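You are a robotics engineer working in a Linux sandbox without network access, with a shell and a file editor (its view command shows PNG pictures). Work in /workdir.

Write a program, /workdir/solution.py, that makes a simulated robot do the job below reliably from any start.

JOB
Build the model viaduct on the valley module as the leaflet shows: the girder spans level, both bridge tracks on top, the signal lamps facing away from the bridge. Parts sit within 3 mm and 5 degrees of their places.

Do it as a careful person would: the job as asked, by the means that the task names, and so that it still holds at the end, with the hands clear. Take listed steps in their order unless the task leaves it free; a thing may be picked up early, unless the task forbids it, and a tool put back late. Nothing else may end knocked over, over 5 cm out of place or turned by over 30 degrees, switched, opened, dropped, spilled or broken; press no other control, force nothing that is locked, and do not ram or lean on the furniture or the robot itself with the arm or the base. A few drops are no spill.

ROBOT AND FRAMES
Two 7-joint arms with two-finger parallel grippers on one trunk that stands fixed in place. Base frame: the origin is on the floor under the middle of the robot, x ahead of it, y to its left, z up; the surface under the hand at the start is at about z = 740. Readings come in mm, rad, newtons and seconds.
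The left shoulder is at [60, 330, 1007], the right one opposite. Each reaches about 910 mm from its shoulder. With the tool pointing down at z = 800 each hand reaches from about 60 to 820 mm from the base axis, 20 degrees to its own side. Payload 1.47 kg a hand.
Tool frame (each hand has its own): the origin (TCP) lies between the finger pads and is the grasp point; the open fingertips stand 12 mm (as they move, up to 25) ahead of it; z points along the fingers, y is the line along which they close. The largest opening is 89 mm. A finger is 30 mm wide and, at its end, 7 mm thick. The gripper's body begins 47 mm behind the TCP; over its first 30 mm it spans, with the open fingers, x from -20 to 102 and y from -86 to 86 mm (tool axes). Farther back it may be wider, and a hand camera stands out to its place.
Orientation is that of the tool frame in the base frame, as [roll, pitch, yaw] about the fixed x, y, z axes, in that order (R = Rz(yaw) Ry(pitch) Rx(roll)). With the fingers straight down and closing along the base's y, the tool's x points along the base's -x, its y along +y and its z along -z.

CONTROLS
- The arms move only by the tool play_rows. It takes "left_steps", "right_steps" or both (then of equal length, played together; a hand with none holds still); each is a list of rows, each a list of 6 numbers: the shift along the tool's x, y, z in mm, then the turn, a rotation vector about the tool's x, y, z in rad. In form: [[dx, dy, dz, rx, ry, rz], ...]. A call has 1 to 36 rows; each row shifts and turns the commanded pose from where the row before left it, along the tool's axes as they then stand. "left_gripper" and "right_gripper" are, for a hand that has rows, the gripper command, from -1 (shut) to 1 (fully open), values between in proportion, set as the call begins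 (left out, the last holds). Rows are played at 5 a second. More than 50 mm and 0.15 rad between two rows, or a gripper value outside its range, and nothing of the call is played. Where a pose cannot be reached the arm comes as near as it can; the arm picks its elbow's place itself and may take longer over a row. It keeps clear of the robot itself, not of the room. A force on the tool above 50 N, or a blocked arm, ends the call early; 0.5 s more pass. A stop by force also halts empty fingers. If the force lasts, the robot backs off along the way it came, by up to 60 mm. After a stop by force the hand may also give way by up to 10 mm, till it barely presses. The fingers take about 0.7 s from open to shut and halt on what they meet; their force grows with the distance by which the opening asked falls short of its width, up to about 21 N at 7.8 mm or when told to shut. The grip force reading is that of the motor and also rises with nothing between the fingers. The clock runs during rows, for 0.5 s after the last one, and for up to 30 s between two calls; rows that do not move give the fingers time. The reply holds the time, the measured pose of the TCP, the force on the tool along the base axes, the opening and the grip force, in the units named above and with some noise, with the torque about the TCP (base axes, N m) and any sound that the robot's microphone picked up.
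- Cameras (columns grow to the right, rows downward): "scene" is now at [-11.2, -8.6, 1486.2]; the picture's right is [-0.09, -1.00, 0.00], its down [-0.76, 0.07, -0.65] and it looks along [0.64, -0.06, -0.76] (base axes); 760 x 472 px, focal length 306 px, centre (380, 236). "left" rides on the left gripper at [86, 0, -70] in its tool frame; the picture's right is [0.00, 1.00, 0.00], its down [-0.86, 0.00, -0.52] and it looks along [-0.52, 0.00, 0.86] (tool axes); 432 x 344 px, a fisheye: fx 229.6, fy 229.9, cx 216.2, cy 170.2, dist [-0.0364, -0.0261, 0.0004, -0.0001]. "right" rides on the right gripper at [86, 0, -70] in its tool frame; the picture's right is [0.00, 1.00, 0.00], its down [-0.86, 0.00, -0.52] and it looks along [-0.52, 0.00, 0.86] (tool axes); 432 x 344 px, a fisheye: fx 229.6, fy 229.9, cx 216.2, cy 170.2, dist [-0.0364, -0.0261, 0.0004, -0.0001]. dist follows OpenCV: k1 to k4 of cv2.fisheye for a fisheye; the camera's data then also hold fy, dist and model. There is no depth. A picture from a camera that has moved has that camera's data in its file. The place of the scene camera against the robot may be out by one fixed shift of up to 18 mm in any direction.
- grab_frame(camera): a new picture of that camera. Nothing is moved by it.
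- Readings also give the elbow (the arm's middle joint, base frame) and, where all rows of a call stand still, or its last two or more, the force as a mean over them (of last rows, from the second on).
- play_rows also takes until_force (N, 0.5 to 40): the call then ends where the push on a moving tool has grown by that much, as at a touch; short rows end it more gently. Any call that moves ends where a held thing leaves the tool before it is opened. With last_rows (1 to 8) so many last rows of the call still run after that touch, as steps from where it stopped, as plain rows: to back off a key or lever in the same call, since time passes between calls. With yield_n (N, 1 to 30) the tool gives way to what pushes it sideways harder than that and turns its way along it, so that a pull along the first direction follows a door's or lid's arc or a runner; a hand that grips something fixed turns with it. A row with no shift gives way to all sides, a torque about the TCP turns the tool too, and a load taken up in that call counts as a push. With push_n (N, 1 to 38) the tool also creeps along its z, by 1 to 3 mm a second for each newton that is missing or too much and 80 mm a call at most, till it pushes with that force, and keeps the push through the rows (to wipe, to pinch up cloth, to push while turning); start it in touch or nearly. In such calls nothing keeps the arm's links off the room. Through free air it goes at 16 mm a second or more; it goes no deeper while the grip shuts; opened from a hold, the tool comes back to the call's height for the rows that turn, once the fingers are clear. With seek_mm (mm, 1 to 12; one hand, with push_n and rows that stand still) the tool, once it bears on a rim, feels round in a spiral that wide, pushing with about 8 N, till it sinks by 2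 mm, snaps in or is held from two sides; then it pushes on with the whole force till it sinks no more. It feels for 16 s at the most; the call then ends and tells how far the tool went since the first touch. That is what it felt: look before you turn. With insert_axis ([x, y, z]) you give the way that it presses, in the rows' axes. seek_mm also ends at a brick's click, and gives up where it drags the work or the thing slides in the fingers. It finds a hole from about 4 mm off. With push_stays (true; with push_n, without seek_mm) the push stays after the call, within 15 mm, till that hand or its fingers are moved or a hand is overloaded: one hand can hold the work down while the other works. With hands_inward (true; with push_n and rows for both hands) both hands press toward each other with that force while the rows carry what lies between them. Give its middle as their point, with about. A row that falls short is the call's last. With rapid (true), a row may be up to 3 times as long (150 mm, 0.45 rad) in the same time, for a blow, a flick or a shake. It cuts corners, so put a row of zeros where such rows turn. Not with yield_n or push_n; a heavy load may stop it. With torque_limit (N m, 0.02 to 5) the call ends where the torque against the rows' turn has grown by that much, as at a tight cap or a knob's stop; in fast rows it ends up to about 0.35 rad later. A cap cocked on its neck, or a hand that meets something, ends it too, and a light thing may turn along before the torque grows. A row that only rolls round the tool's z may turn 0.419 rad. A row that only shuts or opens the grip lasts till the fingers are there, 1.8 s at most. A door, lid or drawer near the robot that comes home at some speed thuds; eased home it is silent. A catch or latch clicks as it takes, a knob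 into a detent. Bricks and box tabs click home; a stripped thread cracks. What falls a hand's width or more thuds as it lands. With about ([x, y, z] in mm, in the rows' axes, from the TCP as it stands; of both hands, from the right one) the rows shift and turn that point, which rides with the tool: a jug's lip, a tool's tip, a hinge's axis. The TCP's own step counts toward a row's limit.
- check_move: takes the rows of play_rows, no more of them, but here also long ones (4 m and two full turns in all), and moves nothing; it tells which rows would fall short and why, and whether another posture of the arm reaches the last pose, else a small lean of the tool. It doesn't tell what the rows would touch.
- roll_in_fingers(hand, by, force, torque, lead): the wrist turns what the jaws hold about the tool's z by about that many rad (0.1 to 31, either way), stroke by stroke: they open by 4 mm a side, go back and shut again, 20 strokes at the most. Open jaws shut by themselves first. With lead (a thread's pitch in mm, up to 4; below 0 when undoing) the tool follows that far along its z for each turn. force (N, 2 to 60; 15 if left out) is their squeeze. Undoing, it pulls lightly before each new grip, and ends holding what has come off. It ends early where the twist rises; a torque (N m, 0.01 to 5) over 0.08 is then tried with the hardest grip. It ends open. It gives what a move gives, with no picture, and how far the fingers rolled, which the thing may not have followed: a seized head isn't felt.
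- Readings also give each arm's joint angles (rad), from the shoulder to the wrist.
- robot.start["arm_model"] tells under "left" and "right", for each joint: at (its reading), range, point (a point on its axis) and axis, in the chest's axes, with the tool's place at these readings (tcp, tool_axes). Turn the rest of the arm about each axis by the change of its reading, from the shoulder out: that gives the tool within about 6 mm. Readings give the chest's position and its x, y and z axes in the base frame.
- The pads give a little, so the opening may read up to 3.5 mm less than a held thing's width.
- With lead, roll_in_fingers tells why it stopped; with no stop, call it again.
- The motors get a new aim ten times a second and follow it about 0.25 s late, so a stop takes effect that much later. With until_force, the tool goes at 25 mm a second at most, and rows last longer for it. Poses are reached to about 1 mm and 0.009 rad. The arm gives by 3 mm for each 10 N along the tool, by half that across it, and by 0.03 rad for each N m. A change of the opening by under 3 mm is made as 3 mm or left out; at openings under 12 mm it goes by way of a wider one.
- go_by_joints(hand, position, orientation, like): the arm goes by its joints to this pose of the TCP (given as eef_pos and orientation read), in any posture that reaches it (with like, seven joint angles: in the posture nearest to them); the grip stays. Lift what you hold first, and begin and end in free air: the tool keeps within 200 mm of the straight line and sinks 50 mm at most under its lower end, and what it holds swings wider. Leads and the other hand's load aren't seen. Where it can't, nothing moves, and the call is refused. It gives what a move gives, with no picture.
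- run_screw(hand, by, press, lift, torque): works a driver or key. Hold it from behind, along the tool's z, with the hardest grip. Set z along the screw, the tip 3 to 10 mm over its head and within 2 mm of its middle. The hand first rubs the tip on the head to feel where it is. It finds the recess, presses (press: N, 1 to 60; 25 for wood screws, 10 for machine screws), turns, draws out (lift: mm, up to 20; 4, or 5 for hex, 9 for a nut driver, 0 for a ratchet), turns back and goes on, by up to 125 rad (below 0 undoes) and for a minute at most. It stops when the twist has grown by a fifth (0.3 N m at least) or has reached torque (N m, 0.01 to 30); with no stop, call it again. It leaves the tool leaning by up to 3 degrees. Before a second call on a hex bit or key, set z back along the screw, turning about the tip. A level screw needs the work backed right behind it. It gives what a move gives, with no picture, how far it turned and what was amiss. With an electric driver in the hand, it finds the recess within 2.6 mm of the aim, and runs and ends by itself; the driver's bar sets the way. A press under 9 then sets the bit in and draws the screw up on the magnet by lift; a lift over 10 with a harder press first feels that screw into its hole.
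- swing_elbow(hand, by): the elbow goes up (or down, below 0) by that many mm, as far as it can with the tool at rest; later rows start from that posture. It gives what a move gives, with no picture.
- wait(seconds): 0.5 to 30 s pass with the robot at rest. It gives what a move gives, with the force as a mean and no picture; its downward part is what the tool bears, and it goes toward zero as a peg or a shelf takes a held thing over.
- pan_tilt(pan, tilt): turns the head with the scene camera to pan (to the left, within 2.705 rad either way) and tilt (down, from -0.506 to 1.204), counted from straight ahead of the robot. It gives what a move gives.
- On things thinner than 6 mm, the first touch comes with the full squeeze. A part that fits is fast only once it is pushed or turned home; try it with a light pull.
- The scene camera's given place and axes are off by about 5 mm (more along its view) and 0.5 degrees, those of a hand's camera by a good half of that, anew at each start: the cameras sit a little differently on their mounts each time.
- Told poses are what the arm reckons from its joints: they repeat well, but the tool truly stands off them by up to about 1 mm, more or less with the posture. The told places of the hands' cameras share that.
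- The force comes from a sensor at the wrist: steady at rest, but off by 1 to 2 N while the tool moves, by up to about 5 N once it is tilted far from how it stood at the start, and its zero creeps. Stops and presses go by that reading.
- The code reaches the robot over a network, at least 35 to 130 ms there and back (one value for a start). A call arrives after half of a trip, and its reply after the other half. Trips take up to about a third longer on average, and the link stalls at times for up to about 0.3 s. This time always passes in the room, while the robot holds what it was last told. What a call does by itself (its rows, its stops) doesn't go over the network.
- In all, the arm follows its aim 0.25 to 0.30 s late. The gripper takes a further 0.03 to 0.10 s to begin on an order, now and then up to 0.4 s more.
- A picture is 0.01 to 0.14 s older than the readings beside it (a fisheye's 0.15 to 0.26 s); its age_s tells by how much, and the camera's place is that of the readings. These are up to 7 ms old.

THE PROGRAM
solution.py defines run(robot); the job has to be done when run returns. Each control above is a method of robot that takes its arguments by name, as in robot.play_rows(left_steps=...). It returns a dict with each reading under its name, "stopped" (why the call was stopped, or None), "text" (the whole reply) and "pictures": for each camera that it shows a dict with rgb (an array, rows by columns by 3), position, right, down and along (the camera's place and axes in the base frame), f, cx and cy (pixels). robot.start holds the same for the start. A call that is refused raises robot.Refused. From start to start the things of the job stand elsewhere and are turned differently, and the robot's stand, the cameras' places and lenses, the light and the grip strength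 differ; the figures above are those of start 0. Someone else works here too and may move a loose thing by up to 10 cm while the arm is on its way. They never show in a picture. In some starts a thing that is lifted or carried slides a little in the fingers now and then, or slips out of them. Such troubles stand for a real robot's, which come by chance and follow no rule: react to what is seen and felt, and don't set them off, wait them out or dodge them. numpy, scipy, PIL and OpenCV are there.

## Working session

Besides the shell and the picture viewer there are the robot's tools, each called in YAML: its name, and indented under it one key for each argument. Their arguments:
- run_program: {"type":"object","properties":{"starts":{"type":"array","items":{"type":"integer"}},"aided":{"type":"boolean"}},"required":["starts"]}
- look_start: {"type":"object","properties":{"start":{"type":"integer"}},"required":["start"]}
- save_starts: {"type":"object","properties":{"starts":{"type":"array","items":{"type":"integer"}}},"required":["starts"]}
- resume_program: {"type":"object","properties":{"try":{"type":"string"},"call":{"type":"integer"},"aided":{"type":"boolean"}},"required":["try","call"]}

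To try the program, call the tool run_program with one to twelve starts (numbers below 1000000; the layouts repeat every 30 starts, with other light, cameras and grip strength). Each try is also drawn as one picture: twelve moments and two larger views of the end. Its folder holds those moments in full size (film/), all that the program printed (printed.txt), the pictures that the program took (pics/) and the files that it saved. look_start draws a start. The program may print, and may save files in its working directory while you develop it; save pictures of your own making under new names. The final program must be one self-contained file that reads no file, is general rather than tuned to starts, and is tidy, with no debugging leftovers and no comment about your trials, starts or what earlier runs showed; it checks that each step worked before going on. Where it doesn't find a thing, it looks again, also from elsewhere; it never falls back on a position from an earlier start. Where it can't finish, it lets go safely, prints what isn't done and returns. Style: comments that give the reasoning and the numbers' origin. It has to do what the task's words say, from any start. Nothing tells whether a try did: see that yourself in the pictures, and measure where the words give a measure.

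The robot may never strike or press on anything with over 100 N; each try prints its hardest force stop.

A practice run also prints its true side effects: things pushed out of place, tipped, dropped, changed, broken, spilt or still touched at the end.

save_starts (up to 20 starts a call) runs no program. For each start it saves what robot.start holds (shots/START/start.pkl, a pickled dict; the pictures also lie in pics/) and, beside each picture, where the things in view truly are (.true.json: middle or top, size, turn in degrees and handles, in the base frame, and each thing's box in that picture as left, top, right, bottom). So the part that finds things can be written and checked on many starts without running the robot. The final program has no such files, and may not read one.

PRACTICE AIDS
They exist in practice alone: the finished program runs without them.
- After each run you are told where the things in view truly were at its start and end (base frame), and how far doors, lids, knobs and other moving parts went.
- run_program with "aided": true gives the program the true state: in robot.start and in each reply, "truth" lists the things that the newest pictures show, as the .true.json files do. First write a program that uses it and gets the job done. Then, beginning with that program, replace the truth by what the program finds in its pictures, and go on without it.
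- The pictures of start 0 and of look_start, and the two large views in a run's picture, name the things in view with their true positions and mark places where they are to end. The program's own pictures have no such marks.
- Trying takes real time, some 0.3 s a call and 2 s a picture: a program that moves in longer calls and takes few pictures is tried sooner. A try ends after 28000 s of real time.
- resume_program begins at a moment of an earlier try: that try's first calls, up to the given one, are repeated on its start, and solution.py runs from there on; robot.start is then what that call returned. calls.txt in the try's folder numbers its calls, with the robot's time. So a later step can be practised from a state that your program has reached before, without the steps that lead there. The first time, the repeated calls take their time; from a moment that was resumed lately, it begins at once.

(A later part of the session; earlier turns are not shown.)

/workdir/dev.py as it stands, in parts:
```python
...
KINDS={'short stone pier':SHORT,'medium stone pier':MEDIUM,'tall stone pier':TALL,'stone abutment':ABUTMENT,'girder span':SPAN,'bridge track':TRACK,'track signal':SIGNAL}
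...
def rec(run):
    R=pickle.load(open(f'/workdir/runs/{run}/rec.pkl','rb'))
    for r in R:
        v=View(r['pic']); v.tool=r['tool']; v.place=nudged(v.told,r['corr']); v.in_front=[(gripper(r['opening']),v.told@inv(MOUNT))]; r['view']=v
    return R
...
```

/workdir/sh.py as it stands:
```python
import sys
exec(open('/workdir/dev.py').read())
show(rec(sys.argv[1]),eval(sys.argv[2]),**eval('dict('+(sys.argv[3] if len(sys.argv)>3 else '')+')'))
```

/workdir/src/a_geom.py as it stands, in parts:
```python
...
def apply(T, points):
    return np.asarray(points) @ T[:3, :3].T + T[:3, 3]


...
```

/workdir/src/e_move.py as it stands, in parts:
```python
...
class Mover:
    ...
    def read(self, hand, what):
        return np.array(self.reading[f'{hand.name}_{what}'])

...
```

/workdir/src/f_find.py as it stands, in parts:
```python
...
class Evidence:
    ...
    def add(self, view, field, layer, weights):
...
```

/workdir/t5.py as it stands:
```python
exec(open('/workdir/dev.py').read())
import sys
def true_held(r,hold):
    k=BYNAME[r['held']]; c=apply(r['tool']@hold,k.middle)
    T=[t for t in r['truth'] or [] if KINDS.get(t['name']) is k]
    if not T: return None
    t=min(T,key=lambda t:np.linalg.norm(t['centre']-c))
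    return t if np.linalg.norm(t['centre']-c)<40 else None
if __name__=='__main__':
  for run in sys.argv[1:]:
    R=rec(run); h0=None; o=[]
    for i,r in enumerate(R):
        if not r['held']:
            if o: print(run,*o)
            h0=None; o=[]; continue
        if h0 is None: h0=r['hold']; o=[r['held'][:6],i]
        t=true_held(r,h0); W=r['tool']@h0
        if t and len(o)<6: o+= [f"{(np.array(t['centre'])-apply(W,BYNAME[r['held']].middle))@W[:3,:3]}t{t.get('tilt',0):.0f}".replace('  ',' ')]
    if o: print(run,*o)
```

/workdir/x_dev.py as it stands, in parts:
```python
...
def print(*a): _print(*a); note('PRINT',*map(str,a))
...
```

```bash
cd /workdir && grep -A3 "MOVE abutment left" runs/017_start5/notes.txt | head -0; sed -n '7,12p' runs/017_start5/notes.txt | cut -c1-220; grep -B1 -A3 "9.3 -0.3 -6.8" runs/017_start6/notes.txt | cut -c1-220; python3 sh.py 017_start5 "[23,24,25,36,37,38]" "s=2.5,n=6,crop=(156,30,276,230),name='a'" && python3 sh.py 017_start6 "[70,71,72,73]" "s=2.5,n=6,crop=(126,30,306,230),name='b'" && python3 -c "
import cv2,numpy as np; cv2.imwrite('v/a.png',np.vstack([cv2.imread('v/a.png'),cv2.imread('v/b.png')[:,:1800]]))"
```

```text
  shut 38.10 27.60 [0.1 -0.2 0.0] | #23
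  alt 0.75 [0.1 -0.1 0.4] | hold [0.0 0.9 0.6] [0.1 0.2 0.2] 0.73  | site [-0.2 0.3 0.1] 0.85 | off [-0.3 0.7 70.7] [-0.3 1.0 8.9]
  down 15 [0.3 -0.5 14.3] False [-0.1 0.0 -0.2] [0.0 -20.0 0.0] | #24
  alt 0.79 [6.8 0.3 -0.2] | hold [6.1 0.8 0.1] [-0.1 -6.4 0.6] 0.79 SLID | site [-0.2 0.4 0.5] 0.82 | off [5.5 -0.3 13.9] [-4.0 -113.8 13.7] | #25
  alt 0.79 [-4.8 0.1 1.9] | hold [-0.4 0.1 0.1] [-0.2 -0.0 -0.1] 0.78  | site [-0.3 0.2 0.6] 0.77 | off [-0.6 0.0 15.0] [-1.1 2.7 1.4]
  down -1.50 [0.4 -0.0 7.2] True [0.1 -0.1 0.5] [50.0 10.0 0.0] | #26
  shut 38.10 19.80 [0.5 -0.3 0.0] | #70
  alt 0.77 [-8.4 -0.4 -6.2] | hold [-9.3 -0.3 -6.8] [-0.2 6.4 0.2] 0.77 SLID | site [-0.3 0.0 0.2] 0.76 | off [-9.7 0.4 105.8] [-0.6 111.4 3.7] | #71
  alt 0.74 [11.2 -0.2 0.5] | hold [-0.2 -0.1 -0.0] [-0.0 -0.0 -0.1] 0.71  | site [-0.2 -0.2 -0.1] 0.74 | off [-0.2 -0.3 112.0] [0.1 -0.9 0.5]
  down 15 [0.5 -0.5 16.1] False [0.6 -0.3 -1.0] [0.0 40.0 -70.0] | #72
  alt 0.72 [0.2 0.3 1.6] | hold [-0.1 -0.0 -0.1] [0.0 -0.0 -0.1] 0.68  | site [-0.2 0.4 -0.3] 0.78 | off [1.2 0.6 16.4] [0.4 -1.0 0.2]
== 017_start5
<module [649.3 -142.7] 0.00 0.79#1>; <survey 20 [646.6 -140.5] 0.00 0.82>; abul38/0#21 stuck -1.50@7.2,-1.50@7.5,-1.50@7.4,-1.50@7.2,-1.50@7.4,-1.50@7.3,-1.50@7.1,-1.50@7.8 SLID['6.1 0.8 0.1']; <abutment: the abutment does not go in#33>; abul38/0#36 conf [0.59, 0.54]; abur38/0#41 LEFT('-0.8 -0.4 0.1', '-0.5 2.0 0.1', '0.77'); shor38/10#46; talr38/0#51; medl24/60T#55 LEFT('0.7 -2.7 -0.4', '-1.0 -0.2 -1.2', '0.55'); medr38/0#59 conf [0.43] near 0.44; <medium pier: the medium pier has been moved#60>; <survey 20 [646.6 -140.6] 0.00 0.80>; <medium pier: no medium pier was found within reach#80>; <survey 20 [646.7 -140.7] 0.00 0.79>; <medium pier: no medium pier was found within reach>Traceback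 (most recent call last):
  File "/workdir/sh.py", line 2, in <module>
    exec(open('/workdir/dev.py').read())
    ~~~~^^^^^^^^^^^^^^^^^^^^^^^^^^^^^^^^
  File "<string>", line 2, in <module>
  File "/workdir/src/a_geom.py", line 7, in <module>
    from scipy.spatial.transform import Rotation
    from ._kdtree import *
    from ._ckdtree import cKDTree, cKDTreeNode  # type: ignore[import-not-found]
    ^^^^^^^^^^^^^^^^^^^^^^^^^^^^^^^^^^^^^^^^^^
  File "scipy/spatial/_ckdtree.pyx", line 11, in init scipy.spatial._ckdtree
    from ._base import *
    from ._sputils import (asmatrix, check_reshape_kwargs, check_shape,
                           get_sum_dtype, isdense, isscalarlike, _todata,
                           matrix, validateaxis, getdtype, is_pydata_spmatrix)
    from scipy._lib._util import np_long, np_ulong
    from scipy._lib._array_api import (Array, array_namespace, is_lazy_array,
                                       is_numpy, is_marray, xp_result_device,
                                       xp_size, xp_result_type)
    from scipy._lib.array_api_compat import (
    ...<11 lines>...
    )
    from numpy import *  # noqa: F403  # pyright: ignore[reportWildcardImportFromLibrary]
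    ^^^^^^^^^^^^^^^^^^^
  File "<frozen importlib._bootstrap>", line 1418, in _handle_fromlist
  File "<frozen importlib._bootstrap>", line 1420, in _handle_fromlist
    import numpy.testing as testing
    from ._private import extbuild
    import pathlib
    from ._local import *
    import ntpath
  File "<frozen importlib._bootstrap>", line 1360, in _find_and_load
  File "<frozen importlib._bootstrap>", line 1331, in _find_and_load_unlocked
  File "<frozen importlib._bootstrap>", line 935, in _load_unlocked
  File "<frozen importlib._bootstrap>", line 1176, in exec_module
  File "<frozen ntpath>", line 172, in <module>
  File "/workdir/nt.py", line 4, in <module>
    t=open(f'/workdir/runs/{run}/notes.txt').read(); print('==',run); line=[]
      ~~~~^^^^^^^^^^^^^^^^^^^^^^^^^^^^^^^^^^
FileNotFoundError: [Errno 2] No such file or directory: '/workdir/runs/[23,24,25,36,37,38]/notes.txt'
```

View /workdir/v/a.png

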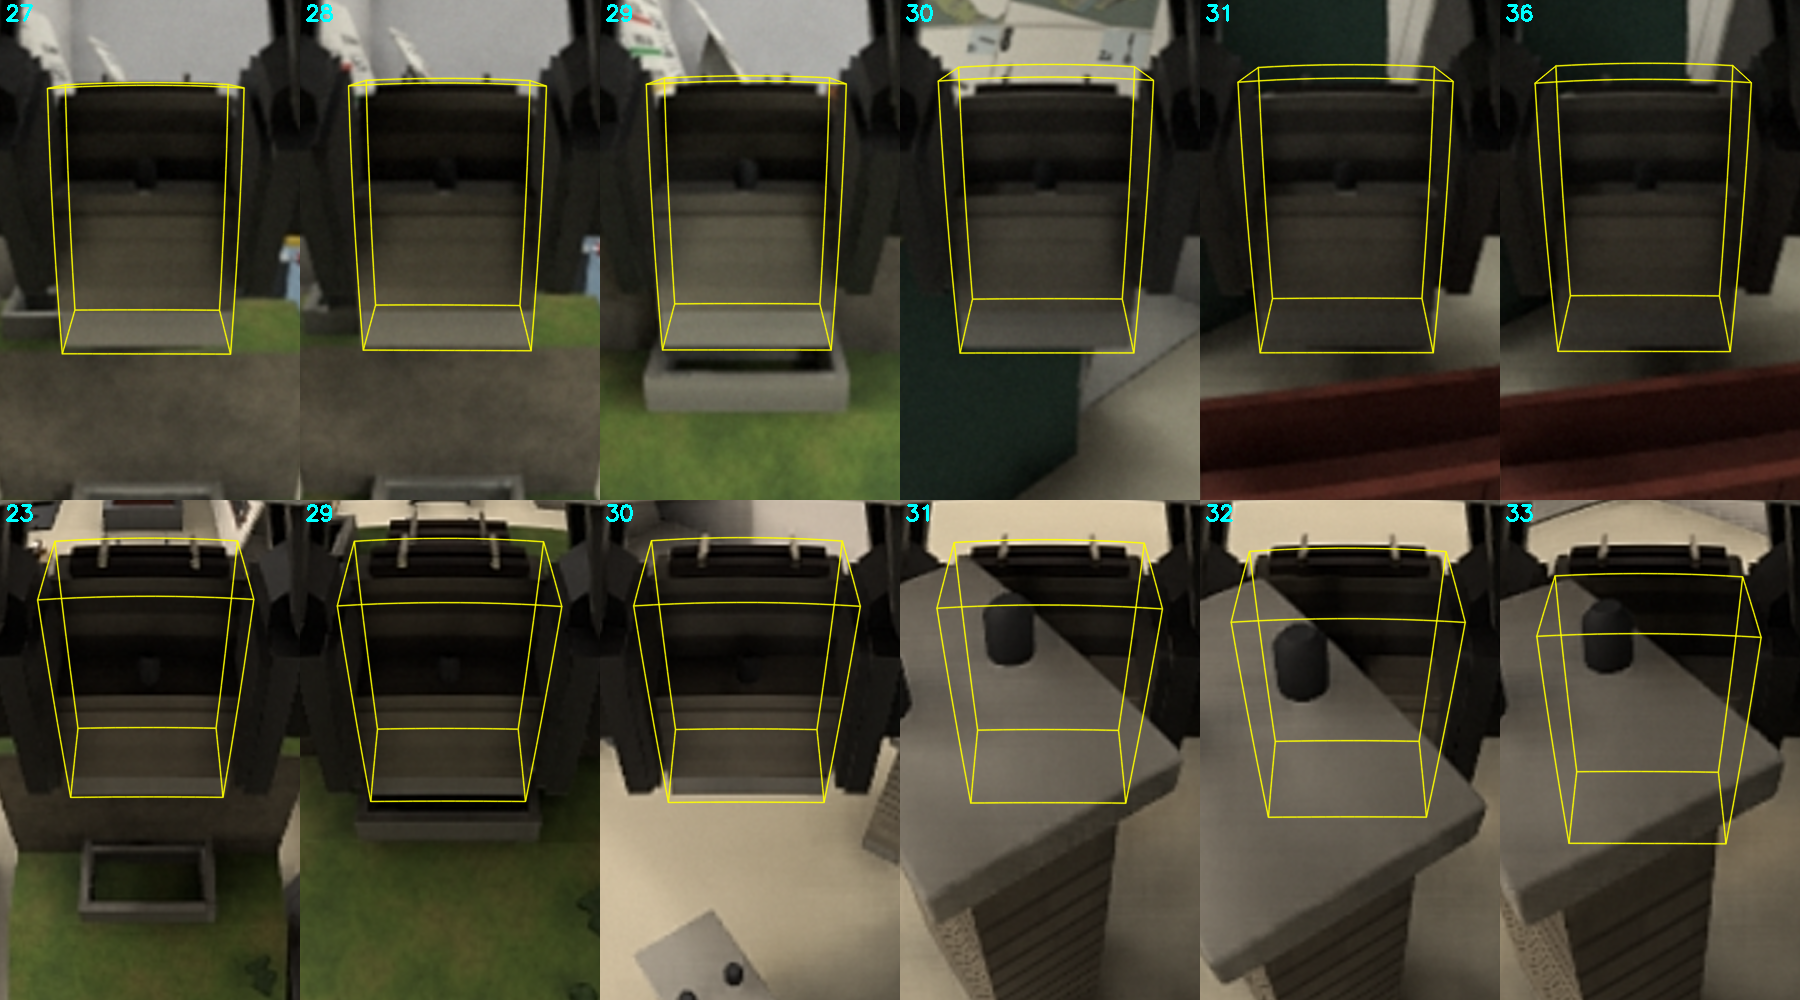

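```bash
cd /workdir && mv nt.py notes.py && python3 sh.py 017_start5 "[23,24,37,38,56,57]" "s=2,n=6,crop=(156,30,276,230),name='a'" && python3 sh.py 017_start6 "[69,70,71,73]" "s=2,n=6,crop=(126,30,306,230),name='b'" && python3 -c "
import cv2,numpy as np; cv2.imwrite('v/a.png',np.vstack([cv2.imread('v/a.png'),cv2.imread('v/b.png')[:,:1440]]))"
```

```text
(no output)
```

View /workdir/v/a.png

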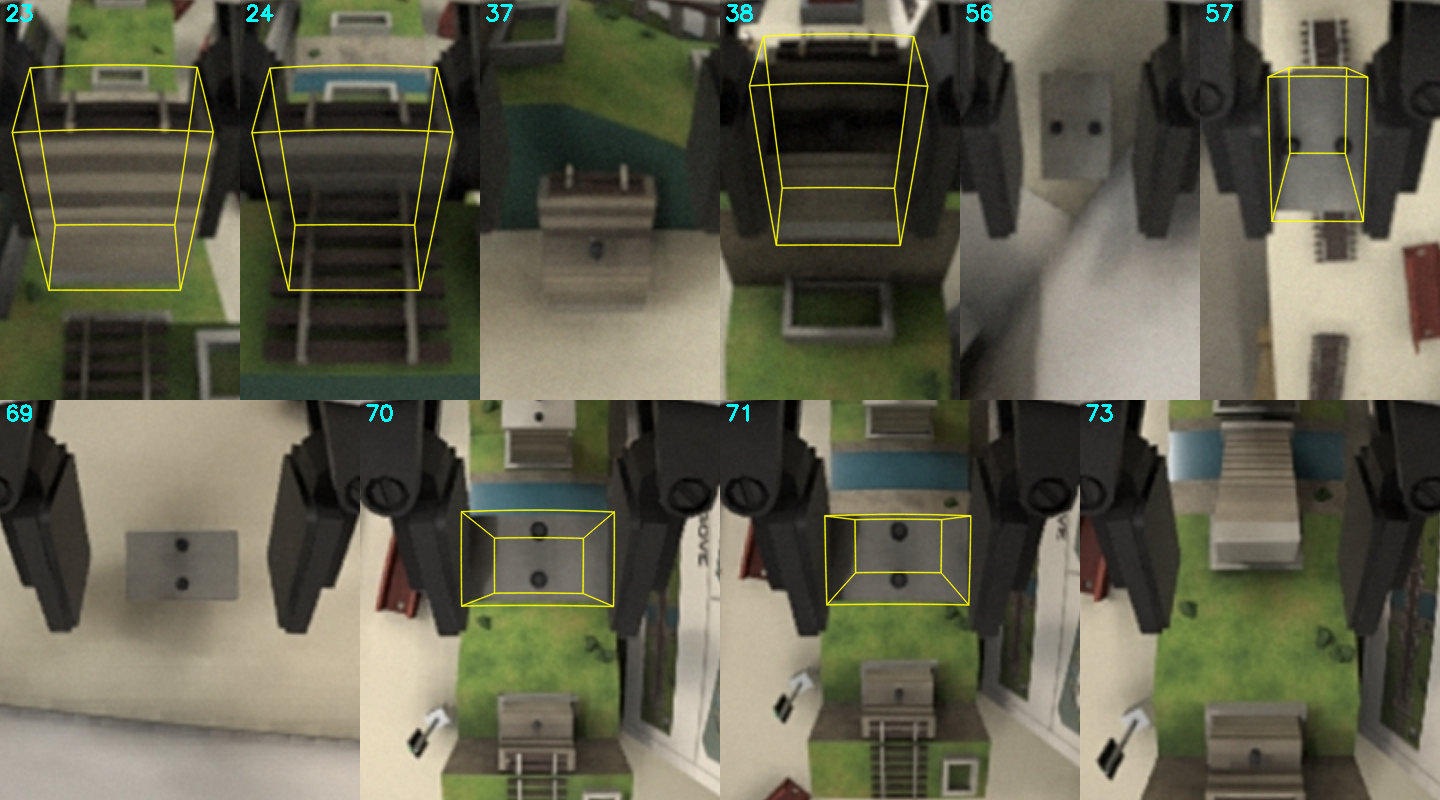

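```bash
cd /workdir && cat > t7.py <<'E'
exec(open('/workdir/t5.py').read().split("if __name__")[0])
# loose parts whose truth no longer agrees with the program's belief
for run in sys.argv[1:]:
    R=rec(run); told=set()
    for i,r in enumerate(R):
        if not r['parts'] or not r['truth']: continue
        for t in r['truth']:
            k=KINDS.get(t['name'])
            if not k or r['held']==k.name and np.linalg.norm(t['centre']-r['tool'][:3,3])<70: continue
            P=[apply(w,k.middle) for n,w,b in r['parts'] if n==k.name and w is not None]
            d=min([np.linalg.norm(p-t['centre']) for p in P],default=999)
            key=(k.name,*np.round(np.array(t['centre'])/8))
            if d>3.5 and key not in told and any(not b for _,_,b in r['parts']):
                told.add(key); print(run,i,k.name,t['centre'],'tilt',t['tilt'],'off',round(d),'tcp-dist',np.round(np.linalg.norm(r['tool'][:3,3]-t['centre'])))
E
python3 t7.py 017_start{2,3,5,6,7,8}; grep -A12 "MOVE medium pier left" runs/017_start5/notes.txt | cut -c1-200 | head -8; python3 sh.py 017_start5 "[57,58,59]" "s=1.2,n=3"
```

```text
017_start5 21 bridge track [471.0, -27.0, 745.0] tilt 0 off 240 tcp-dist 265.0
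017_start5 58 medium pier [505.0, 6.0, 756.0] tilt 97 off 51 tcp-dist 126.0
017_start6 32 abutment [462.0, 117.0, 770.0] tilt 0 off 4 tcp-dist 63.0
017_start6 73 tall pier [647.0, -83.0, 805.0] tilt 9 off 7 tcp-dist 131.0
017_start6 73 medium pier [647.0, -148.0, 780.0] tilt 125 off 44 tcp-dist 124.0
017_start6 79 medium pier [647.0, -148.0, 779.0] tilt 125 off 45 tcp-dist 235.0
017_start6 81 girder span [527.0, 62.0, 750.0] tilt 0 off 97 tcp-dist 111.0
017_start6 108 tall pier [647.0, -85.0, 805.0] tilt 7 off 5 tcp-dist 91.0
017_start6 119 girder span [648.0, -112.0, 815.0] tilt 90 off 48 tcp-dist 102.0
017_start6 125 girder span [648.0, -219.0, 814.0] tilt 50 off 44 tcp-dist 98.0
017_start6 135 bridge track [647.0, -179.0, 861.0] tilt 2 off 7 tcp-dist 66.0
017_start8 68 girder span [686.0, -369.0, 750.0] tilt 0 off 68 tcp-dist 81.0
MOVE medium pier left 7.71 24 60.00 False 367.20 | #55 | near medium pier 0.64
  confirm medium pier [0.9 0.3] 0.65 | #56
  confirm medium pier [0.3 0.0] 0.65
  shut 24.10 27.70 [0.8 -1.0 0.4] | #57
  alt 0.75 [-0.0 -1.0 0.9] | hold [0.1 0.7 -0.8] [-0.0 -0.0 0.0] 0.73  | near girder span 0.63 | off [1.0 1.3 114.4] [3.1 -1.9 2.6]
  down [0.6 -0.9 8.7] | #58
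  left [0.7 -2.7 -0.4] [-1.0 -0.2 -1.2] 0.55
MOVE medium pier right 0.22 38 0.00 True 408.00 | #59 | near girder span 0.68 | near signal 0.83 | near medium pier 0.44
```

View /workdir/v/a.png

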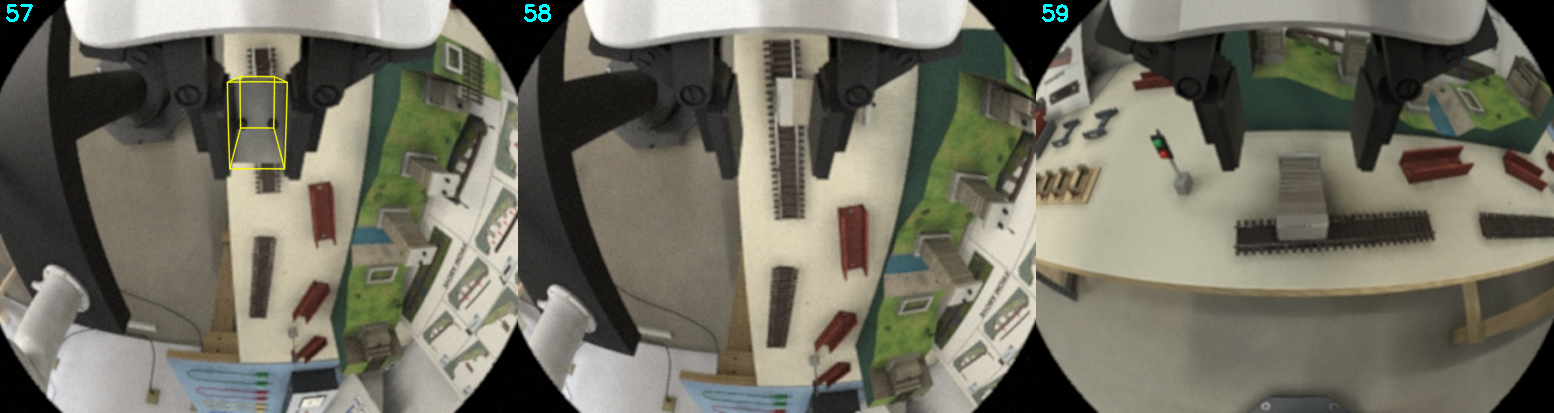

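```bash
cd /workdir && ls && wc -l src/*.py x_dev.py && cat src/a_geom.py src/b_shapes.py
```

```text
ba.py
ba0.pkl
cal0.pkl
dev.py
dims.py
dims_fing.py
dims_mod.py
dims_parts.py
kin.py
lay.py
lib0.py
me.py
mk.py
notes.py
o0
o1
pics
runs
sh.py
shots
solution.py
src
start0
stats.py
t1.py
t2.py
t3.py
t4.py
t5.py
t6.py
t7.py
tr.py
v
vz.py
x_collect.py
x_dev.py
x_lat.py
x_wall.py
  188 src/a_geom.py
  184 src/b_shapes.py
  133 src/c_view.py
  103 src/d_room.py
  136 src/e_move.py
  209 src/f_find.py
  129 src/g_plan.py
  273 src/h_job.py
   32 x_dev.py
 1387 total
import collections
import functools
import itertools

import cv2
import numpy as np
from scipy.spatial.transform import Rotation


# ---------------------------------------------------------------- rigid poses (4 x 4, mm)

def pose(shift=(0, 0, 0), turn=(0, 0, 0)):
    """A pose from a shift and a rotation vector."""
    T = np.eye(4)
    T[:3, :3] = cv2.Rodrigues(np.array(turn, float))[0]
    T[:3, 3] = shift
    return T


def pose_along(origin, axes):
    """A pose from its origin and its three axes, which may be rounded."""
    return pose(origin, Rotation.from_matrix(np.transpose(axes)).as_rotvec())


def turn_x(degrees):
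    return pose(turn=(np.radians(degrees), 0, 0))


def turn_y(degrees):
    return pose(turn=(0, np.radians(degrees), 0))


def turn_z(degrees):
    return pose(turn=(0, 0, np.radians(degrees)))


def inv(T):
    out = np.eye(4)
    out[:3, :3] = T[:3, :3].T
    out[:3, 3] = -T[:3, :3].T @ T[:3, 3]
    return out


def apply(T, points):
    return np.asarray(points) @ T[:3, :3].T + T[:3, 3]


def shifted(T, shift):
    """T moved along the base's axes."""
    return pose(shift) @ T


def nudged(T, twist):
    """T moved by a shift and a rotation vector along its own axes."""
    return T @ pose(twist[:3], twist[3:6])


def turn_of(T):
    return Rotation.from_matrix(T[:3, :3]).as_rotvec()


def gap(A, B):
    """How far two poses are apart, in mm and degrees."""
    D = inv(A) @ B
    return np.linalg.norm(D[:3, 3]), np.degrees(np.linalg.norm(turn_of(D)))


def unit(v):
    return v / np.linalg.norm(v, axis=-1, keepdims=True)


# ---------------------------------------------------------------- shapes made of convex blocks

FACES = ((0, 1, 3, 2), (4, 5, 7, 6), (0, 1, 5, 4), (2, 3, 7, 6), (0, 2, 6, 4), (1, 3, 7, 5))


def block(x, y, z, top_x=None, top_y=None):
    """The eight corners of a box, or of a tapered one if its top has other limits."""
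    x, y = [(-a, a) if np.isscalar(a) else a for a in (x, y)]
    top_x, top_y = [low if a is None else (-a, a) if np.isscalar(a) else a for a, low in ((top_x, x), (top_y, y))]
    return np.array([((x, top_x)[k][i], (y, top_y)[k][j], z[k]) for i, j, k in itertools.product((0, 1), repeat=3)], float)


def ring(x, y, z):
    """The four sides of a level rectangle."""
    c = block(x, y, (z, z))[[0, 2, 6, 4]]
    return list(zip(c, np.roll(c, 1, axis=0)))


def spread(length, spacing):
    """Evenly spread fractions of a length, clear of its ends."""
    n = max(1, round(length / spacing))
    return (np.arange(n) + 0.5) / n


class Solid:
    """A union of convex blocks, for telling what it hides and how near things come to it."""

    def __init__(self, blocks):
        self.blocks = np.array(blocks, float)
        faces = self.blocks[:, FACES]
        normals = unit(np.cross(faces[:, :, 2] - faces[:, :, 0], faces[:, :, 3] - faces[:, :, 1]))
        outward = faces.mean(2) - self.blocks.mean(1)[:, None]
        self.normals = normals * np.sign((normals * outward).sum(-1))[..., None]
        self.offsets = (self.normals * faces.mean(2)).sum(-1)

    def heights(self, points):
        """How far points lie outside each face of each block: faces by blocks by points."""
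        flat = self.normals.transpose(1, 0, 2).reshape(-1, 3) @ np.transpose(points) - self.offsets.T.reshape(-1, 1)
        return flat.reshape(6, len(self.blocks), -1)

    def distance(self, points):
        """Distance from the surface, below 0 inside; off a corner it errs on the near side."""
        return self.heights(points).max(0).min(0)

    def hides(self, eye, points, grow):
        """Whether the lines from the eye to the points pass through the solid grown by so many mm."""
        start, end = self.heights([eye]) - grow, self.heights(points) - grow
        with np.errstate(divide='ignore', invalid='ignore'):
            cross = start / (start - end)
        enter = np.where(start > 0, np.where(end < 0, cross, 2), 0).max(0)
        leave = np.where((start <= 0) & (end > 0), cross, 1).min(0)
        return (enter < leave).any(0)

    def skin(self, spacing):
        """Points on the open surface, with their normals, the areas they stand for and their blocks."""
        rows = []
        for b, corners in enumerate(self.blocks):
            for face, normal in zip(corners[FACES, :], self.normals[b]):
                a, c = np.linalg.norm(face[1] - face[0]), np.linalg.norm(face[3] - face[0])
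                s, t = [g.reshape(-1, 1) for g in np.meshgrid(spread(a, spacing), spread(c, spacing))]
                points = (face[0] * (1 - s) + face[1] * s) * (1 - t) + (face[3] * (1 - s) + face[2] * s) * t
                rows.append(np.c_[points, np.tile([*normal, a * c / len(s), b], (len(s), 1))])
        rows = np.concatenate(rows)
        rows = rows[self.distance(rows[:, :3] + 0.3 * rows[:, 3:6]) > 0.1]
        return rows[:, :3], rows[:, 3:6], rows[:, 6], rows[:, 7].astype(int)

    def cloud(self, spacing):
        """Points on the faces, edges and corners, for testing clearance."""
        points = [self.skin(spacing)[0], self.blocks.reshape(-1, 3)]
        for corners in self.blocks:
            for i, j, _, _ in EDGES:
                points.append(corners[i] + np.outer(spread(np.linalg.norm(corners[j] - corners[i]), spacing),
                                                    corners[j] - corners[i]))
        points = np.concatenate(points)
        return points[self.distance(points) > -0.2]


# Each edge of a block: its two corners and the two faces that meet there.
EDGES = [(*sorted(set(FACES[a]) & set(FACES[b])), a, b)
         for a, b in itertools.combinations(range(6), 2) if set(FACES[a]) & set(FACES[b])]


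class Shape(Solid):
    """A solid with short pieces of the edges that a camera can make out on it.

    Of the blocks listed in `sharp` every open edge counts, of those in `outlined` only what is an
    outline from the eye (dark or thin things show no inner edges); `lines` are further edges.
    """

    def __init__(self, blocks, sharp=(), outlined=(), lines=(), spacing=4.0):
        super().__init__(blocks)
        rows = []

        def add(a, b, first, second, outline):
            length = np.linalg.norm(b - a)
            for s in spread(length, spacing):
                rows.append([*(a + s * (b - a)), *((b - a) / length * min(length, spacing)), *first, *second, outline])

        for b in (*sharp, *outlined):
            for i, j, first, second in EDGES:
                add(self.blocks[b, i], self.blocks[b, j], self.normals[b, first], self.normals[b, second], b in outlined)
        if rows:
            # An edge against which another block lies, on either of its faces, is not open.
            r = np.array(rows)
            across = 0.3 * (r[:, 6:9] - r[:, 9:12])
            rows = list(r[(self.distance(r[:, :3] + across) > 0) & (self.distance(r[:, :3] - across) > 0)])
        for a, b in lines:
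            add(np.array(a, float), np.array(b, float), (0, 0, 0), (0, 0, 0), False)
        rows = np.array(rows)
        self.points, self.pieces = rows[:, :3], rows[:, 3:6]
        self.sides, self.outline_only = rows[:, 6:12].reshape(-1, 2, 3), rows[:, 12] > 0

    def facing(self, eye):
        """Which pieces of edge the shape itself lets an eye see."""
        toward = (self.sides * (eye - self.points)[:, None]).sum(-1)
        seen = (toward.max(1) >= 0) & (~self.outline_only | (toward.min(1) < 0))
        return seen & ~self.hides(eye, self.points, -0.25)


# ---------------------------------------------------------------- the kit, the bench and the gripper
# All sizes were measured in hand camera pictures. A part's frame lies in the middle of its
# underside with z up; its x runs along the bridge once it is built in.

TABLE = 740.0


def mirrored(blocks):
    """The blocks and their images across y = 0."""
    return [*blocks, *(b[[2, 3, 0, 1, 6, 7, 4, 5]] * (1, -1, 1) for b in blocks)]


def pin(x, z):
    return block((x - 1.8, x + 1.8), 1.8, (z, z + 5.5))


def pier_shape(height):
    """A foot, a tapered shaft and a cap with two pins, one for each span."""
    cap = height - 6
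    return Shape([block(10, 19, (0, 10)), block(10, 19, (10, cap - 4), 8, 16), block(12, 19, (cap - 4, cap)),
                  pin(-6.4, cap), pin(6.4, cap)], sharp=(0, 1, 2), outlined=(3, 4))


def abutment_shape():
    """A foot and a body with one pin; its back wall, at +x, carries a stub of track."""
    return Shape([block(10, 19, (0, 10)), block(12, 19, (10, 36)), block((0.7, 12), 19, (36, 55.7)),
                  pin(-6.3, 36), block((2.5, 11), 15.4, (55.7, 58.5))], sharp=(0, 1, 2), outlined=(3,), spacing=3.0)


def span_shape():
    """A trough between two girders, with a hole at each end of its floor."""
    around = np.linspace(0, 2 * np.pi, 7)
    rims = [np.c_[x + 2.6 * np.cos(around), 2.6 * np.sin(around), np.full(7, 3.0)] for x in (-37.4, 37.4)]
    return Shape([block(43.3, 10.9, (0, 3)), *mirrored([block(43.3, (10.9, 14), (0, 20))])], sharp=(0, 1, 2),
                 lines=[pair for rim in rims for pair in zip(rim, rim[1:])], spacing=3.0)


def track_shape():
    """A keel that drops between the girders, 27 sleepers and two rails."""
    sleepers = [block((x - 1.5, x + 1.5), 15.4, (4.7, 7.3)) for x in 6.52 * np.arange(-13, 14)]
    blocks = [block(87.9, 9.9, (0, 4.7)), *sleepers, *mirrored([block(87.9, (8.1, 9.4), (7.3, 9.8))])]
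    return Shape(blocks, outlined=range(len(blocks)), spacing=5.0)


def signal_shape():
    """A base, a mast and a flat head whose lamps face +x."""
    return Shape([block(8, 6, (0, 17)), block(1.3, 1.3, (17, 82)), block((2.5, 4), 7, (50, 78))],
                 sharp=(0,), outlined=(1, 2), spacing=3.0)


# The module's frame: x away from the robot, y along the bridge to the left, z up from the table.
GROUND = ((228, 128), (191, 128), (191, 72), (160.5, 72), (103.5, 46), (73, 46), (15.5, 14), (-14, 14),
          (-20, 8.5), (-52, 8.5), (-73, 30), (-103.5, 30), (-160.5, 72), (-191, 72), (-191, 128), (-228, 128))
STONE_SOCKETS = ((0, 176, 72), (0, 88, 46), (0, 0, 14), (0, -88, 30), (0, -176, 72))
SIGNAL_SOCKETS = ((-33, 209, 128), (33, -209, 128))


def module_shape():
    blocks, lines = [], ring(50, 228, 0)
    for (y0, z0), (y1, z1) in zip(GROUND, GROUND[1:]):
        lines += [((x, y0, z0), (x, y1, z1)) for x in (-50, 50)]
        if y0 != y1:
            blocks.append(block(50, (y1, y0), (0, z0)))
            blocks[-1][[1, 5], 2] = z1
    lines += [((-50, y, 128), (50, y, 128)) for y in (-228, -191, 191, 228)]
    lines += [((x, y, 0), (x, y, 128)) for x in (-50, 50) for y in (-228, 228)]
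    # Each socket is a rim: its outer and inner half sizes, its height and that of its inner edge.
    for sockets, outer, inner, top, lip in ((STONE_SOCKETS, (23.6, 14.6), (19.5, 10.4), 9, 7.8),
                                            (SIGNAL_SOCKETS, (9.5, 11.5), (6.4, 8.4), 8, 7.3)):
        walls = [*mirrored([block(outer[0], (inner[1], outer[1]), (0, lip))]),
                 block((inner[0], outer[0]), outer[1], (0, lip)), block((-outer[0], -inner[0]), outer[1], (0, lip))]
        for at in sockets:
            blocks += [wall + at for wall in walls]
            lines += [(a + at, b + at) for a, b in ring(*outer, 0) + ring(*outer, top) + ring(*inner, lip)]
    return Shape(blocks, lines=lines)


MODULE = module_shape()

# What stands round the module on the bench, in the module's frame: the wall, the leaflet on its
# leaning stand, and the other kits to the left and the right with their own leaflets.
BENCH = [block((203, 400), 900, (0, 900)), block((62, 210), 213, (0, 293), top_x=(156, 210)),
         block((-145, -80), (396, 900), (0, 30)), block((-215, 45), (425, 900), (0, 30)),
         block((-215, 210), (600, 900), (0, 100)), block((80, 210), (525, 900), (0, 320)),
         block((-215, 210), (-900, -440), (0, 25)), block((-105, 210), (-900, -440), (0, 100)),
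         block((55, 210), (-900, -445), (0, 320))]
TABLE_TOP = ((-215, 203), (-400, 440))


# A pair of faces to grip a part by: the turn of the closing line from the part's y, the width there,
# the point where the pads should bear, how low the fingertips go, how much less good it is than the
# best pair, and a turn about that point by which the hand comes in askew.
Faces = collections.namedtuple('Faces', 'turn width bearing low cost skew', defaults=(0, np.eye(4)))


def askew(faces):
    """Close by the wall the hand fits only when turned a little; the pads then swivel the part."""
    return [faces._replace(cost=faces.cost + abs(degrees) / 5, skew=turn_z(degrees)) for degrees in (0, -12, 12, -24, 24)]


class Kind:
    """A kind of part.

    `pauses` are the heights over its seat at which it is lined up anew: about 5 mm above where it
    enters between its neighbours and above where it enters the seat itself. `turns` are the turns
    about z that leave it the same. `rough` is its shape as seen from afar.
    """

    def __init__(self, name, shape, faces, pauses, turns=(0, 180), rough=None):
        self.name, self.shape, self.faces, self.pauses, self.turns = name, shape, faces, pauses, turns
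        self.rough = rough or shape
        corners = shape.blocks.reshape(-1, 3)
        self.low, self.high = corners.min(0), corners.max(0)
        self.middle = (self.low + self.high) / 2
        self.hull = Solid([block(*zip(self.low, self.high))])
        self.cloud = self.hull.cloud(5.0)


def pier_kind(name, height):
    # Only the cap has parallel sides; with the tips 15 mm under it, it lies in the pads' middle.
    cap, low = (0, 0, height - 8), height - 25
    return Kind(name, pier_shape(height),
                [Faces(0, 38, cap, low), Faces(90, 24, cap, low, 0.3), *askew(Faces(90, 24, cap, low + 7, 1.5))], (15,))


SHORT, MEDIUM, TALL = pier_kind('short pier', 68), pier_kind('medium pier', 84), pier_kind('tall pier', 100)
# The bank stands 3 mm behind an abutment, so the 30 mm wide pads sit toward its front. A high grip
# on its back wall gets it out from between other things.
ABUTMENT = Kind('abutment', abutment_shape(),
                [Faces(0, 38, (-4, 0, 30), 16), Faces(0, 38, (-8, 0, 30), 16, 0.3), Faces(90, 24, (0, 0, 26), 14, 0.6),
                 *askew(Faces(0, 38, (6, 0, 46), 36, 1.5)), Faces(90, 11.3, (6.4, 0, 50), 43, 1.5)], (15,), (0,))
# Close by the module there is room only to pinch a span's outer girder, leaning away from the module.
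SPAN = Kind('girder span', span_shape(),
            [*[Faces(0, 28, (x, 0, 12), 2.5, abs(x) / 30) for x in (0, -10, 10)],
             *[Faces(0, 3.1, (x, 12.45 * side, 13), 5 + skew / 8, 1.2 + skew / 20 + abs(x) / 30, turn_x(-skew * side))
               for x in (0, -20, 20) for side in (1, -1) for skew in (0, 10, 20)]], (30, 12))
TRACK = Kind('bridge track', track_shape(), [Faces(0, 30.8, (0, 0, 6), 1.5)], (16,),
             rough=Shape([block(87.9, 9.9, (0, 8))], outlined=(0,), lines=[((x, -10, 6), (x, 10, 6)) for x in (-87.9, 87.9)] * 3))
SIGNAL = Kind('signal', signal_shape(), [Faces(0, 14, (3, 0, 64), 48), Faces(90, 2.6, (3, 0, 66), 55, 1.5)], (14,), (0,))

# The leaflet's steps in their order: what goes where in the module's frame, and how it is turned.
STEPS = [(ABUTMENT, STONE_SOCKETS[0], 90), (ABUTMENT, STONE_SOCKETS[4], -90),
         (SHORT, STONE_SOCKETS[1], 90), (TALL, STONE_SOCKETS[2], 90), (MEDIUM, STONE_SOCKETS[3], 90),
         *[(SPAN, (0, y, 108), 90) for y in (132, 44, -44, -132)],
         (TRACK, (0, 88.2, 123.3), 90), (TRACK, (0, -88.2, 123.3), 90),
         (SIGNAL, SIGNAL_SOCKETS[0], 90), (SIGNAL, SIGNAL_SOCKETS[1], -90)]

# The tool pointing straight down with its camera on the robot's side, and that camera on the tool.
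DOWN = turn_y(180)
MOUNT = pose((86, 0, -70)) @ turn_y(-31.1) @ turn_z(90)


def fingertip(opening):
    """How far the fingertips stand ahead of the TCP: they swing on links 55 mm long."""
    return np.sqrt(55 ** 2 - (opening / 2 - 9) ** 2) - 30


@functools.lru_cache(None)
def gripper(opening):
    """The hand as a solid in the tool's frame."""
    y, tip = opening / 2, fingertip(opening)
    knuckle, knuckle_z = np.interp(opening, (0, 30, 60, 89), (54, 66, 77, 86)), np.interp(opening, (30, 89), (-47, -68))
    finger = [block(15, (y, y + 7), (tip - 42, tip)),
              block(9, (y, y + 12.5), (tip - 36, tip - 13)),
              block(12, (y + 2, y + 35), (tip - 60, tip - 33), top_y=(y + 2, y + 20)),
              block(16, (5, knuckle), (knuckle_z - 1, tip - 58), top_y=(y, y + 36)),
              block(16, (5, knuckle), (-95, knuckle_z))]
    return Solid([*mirrored(finger),
                  block(38, 45, (-155, -47), 21, 53),                           # the palm
                  block((-55, -20), 19, (-120, -80)),                           # its plug
                  block(52, 52, (-290, -155))])                                 # the wrist


CAMERA_BOX = Solid([block((73, 113), 14, (-103, -64)), block((30, 100), 14, (-128, -95))])


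@functools.lru_cache(None)
def gripper_cloud(opening):
    """Points all over the hand: close on the fingers, sparse farther up."""
    hand = gripper(opening)
    near, far = hand.cloud(3.0), hand.cloud(9.0)
    return np.concatenate([near[near[:, 2] > -25], far[far[:, 2] <= -25], CAMERA_BOX.cloud(7.0)])
```

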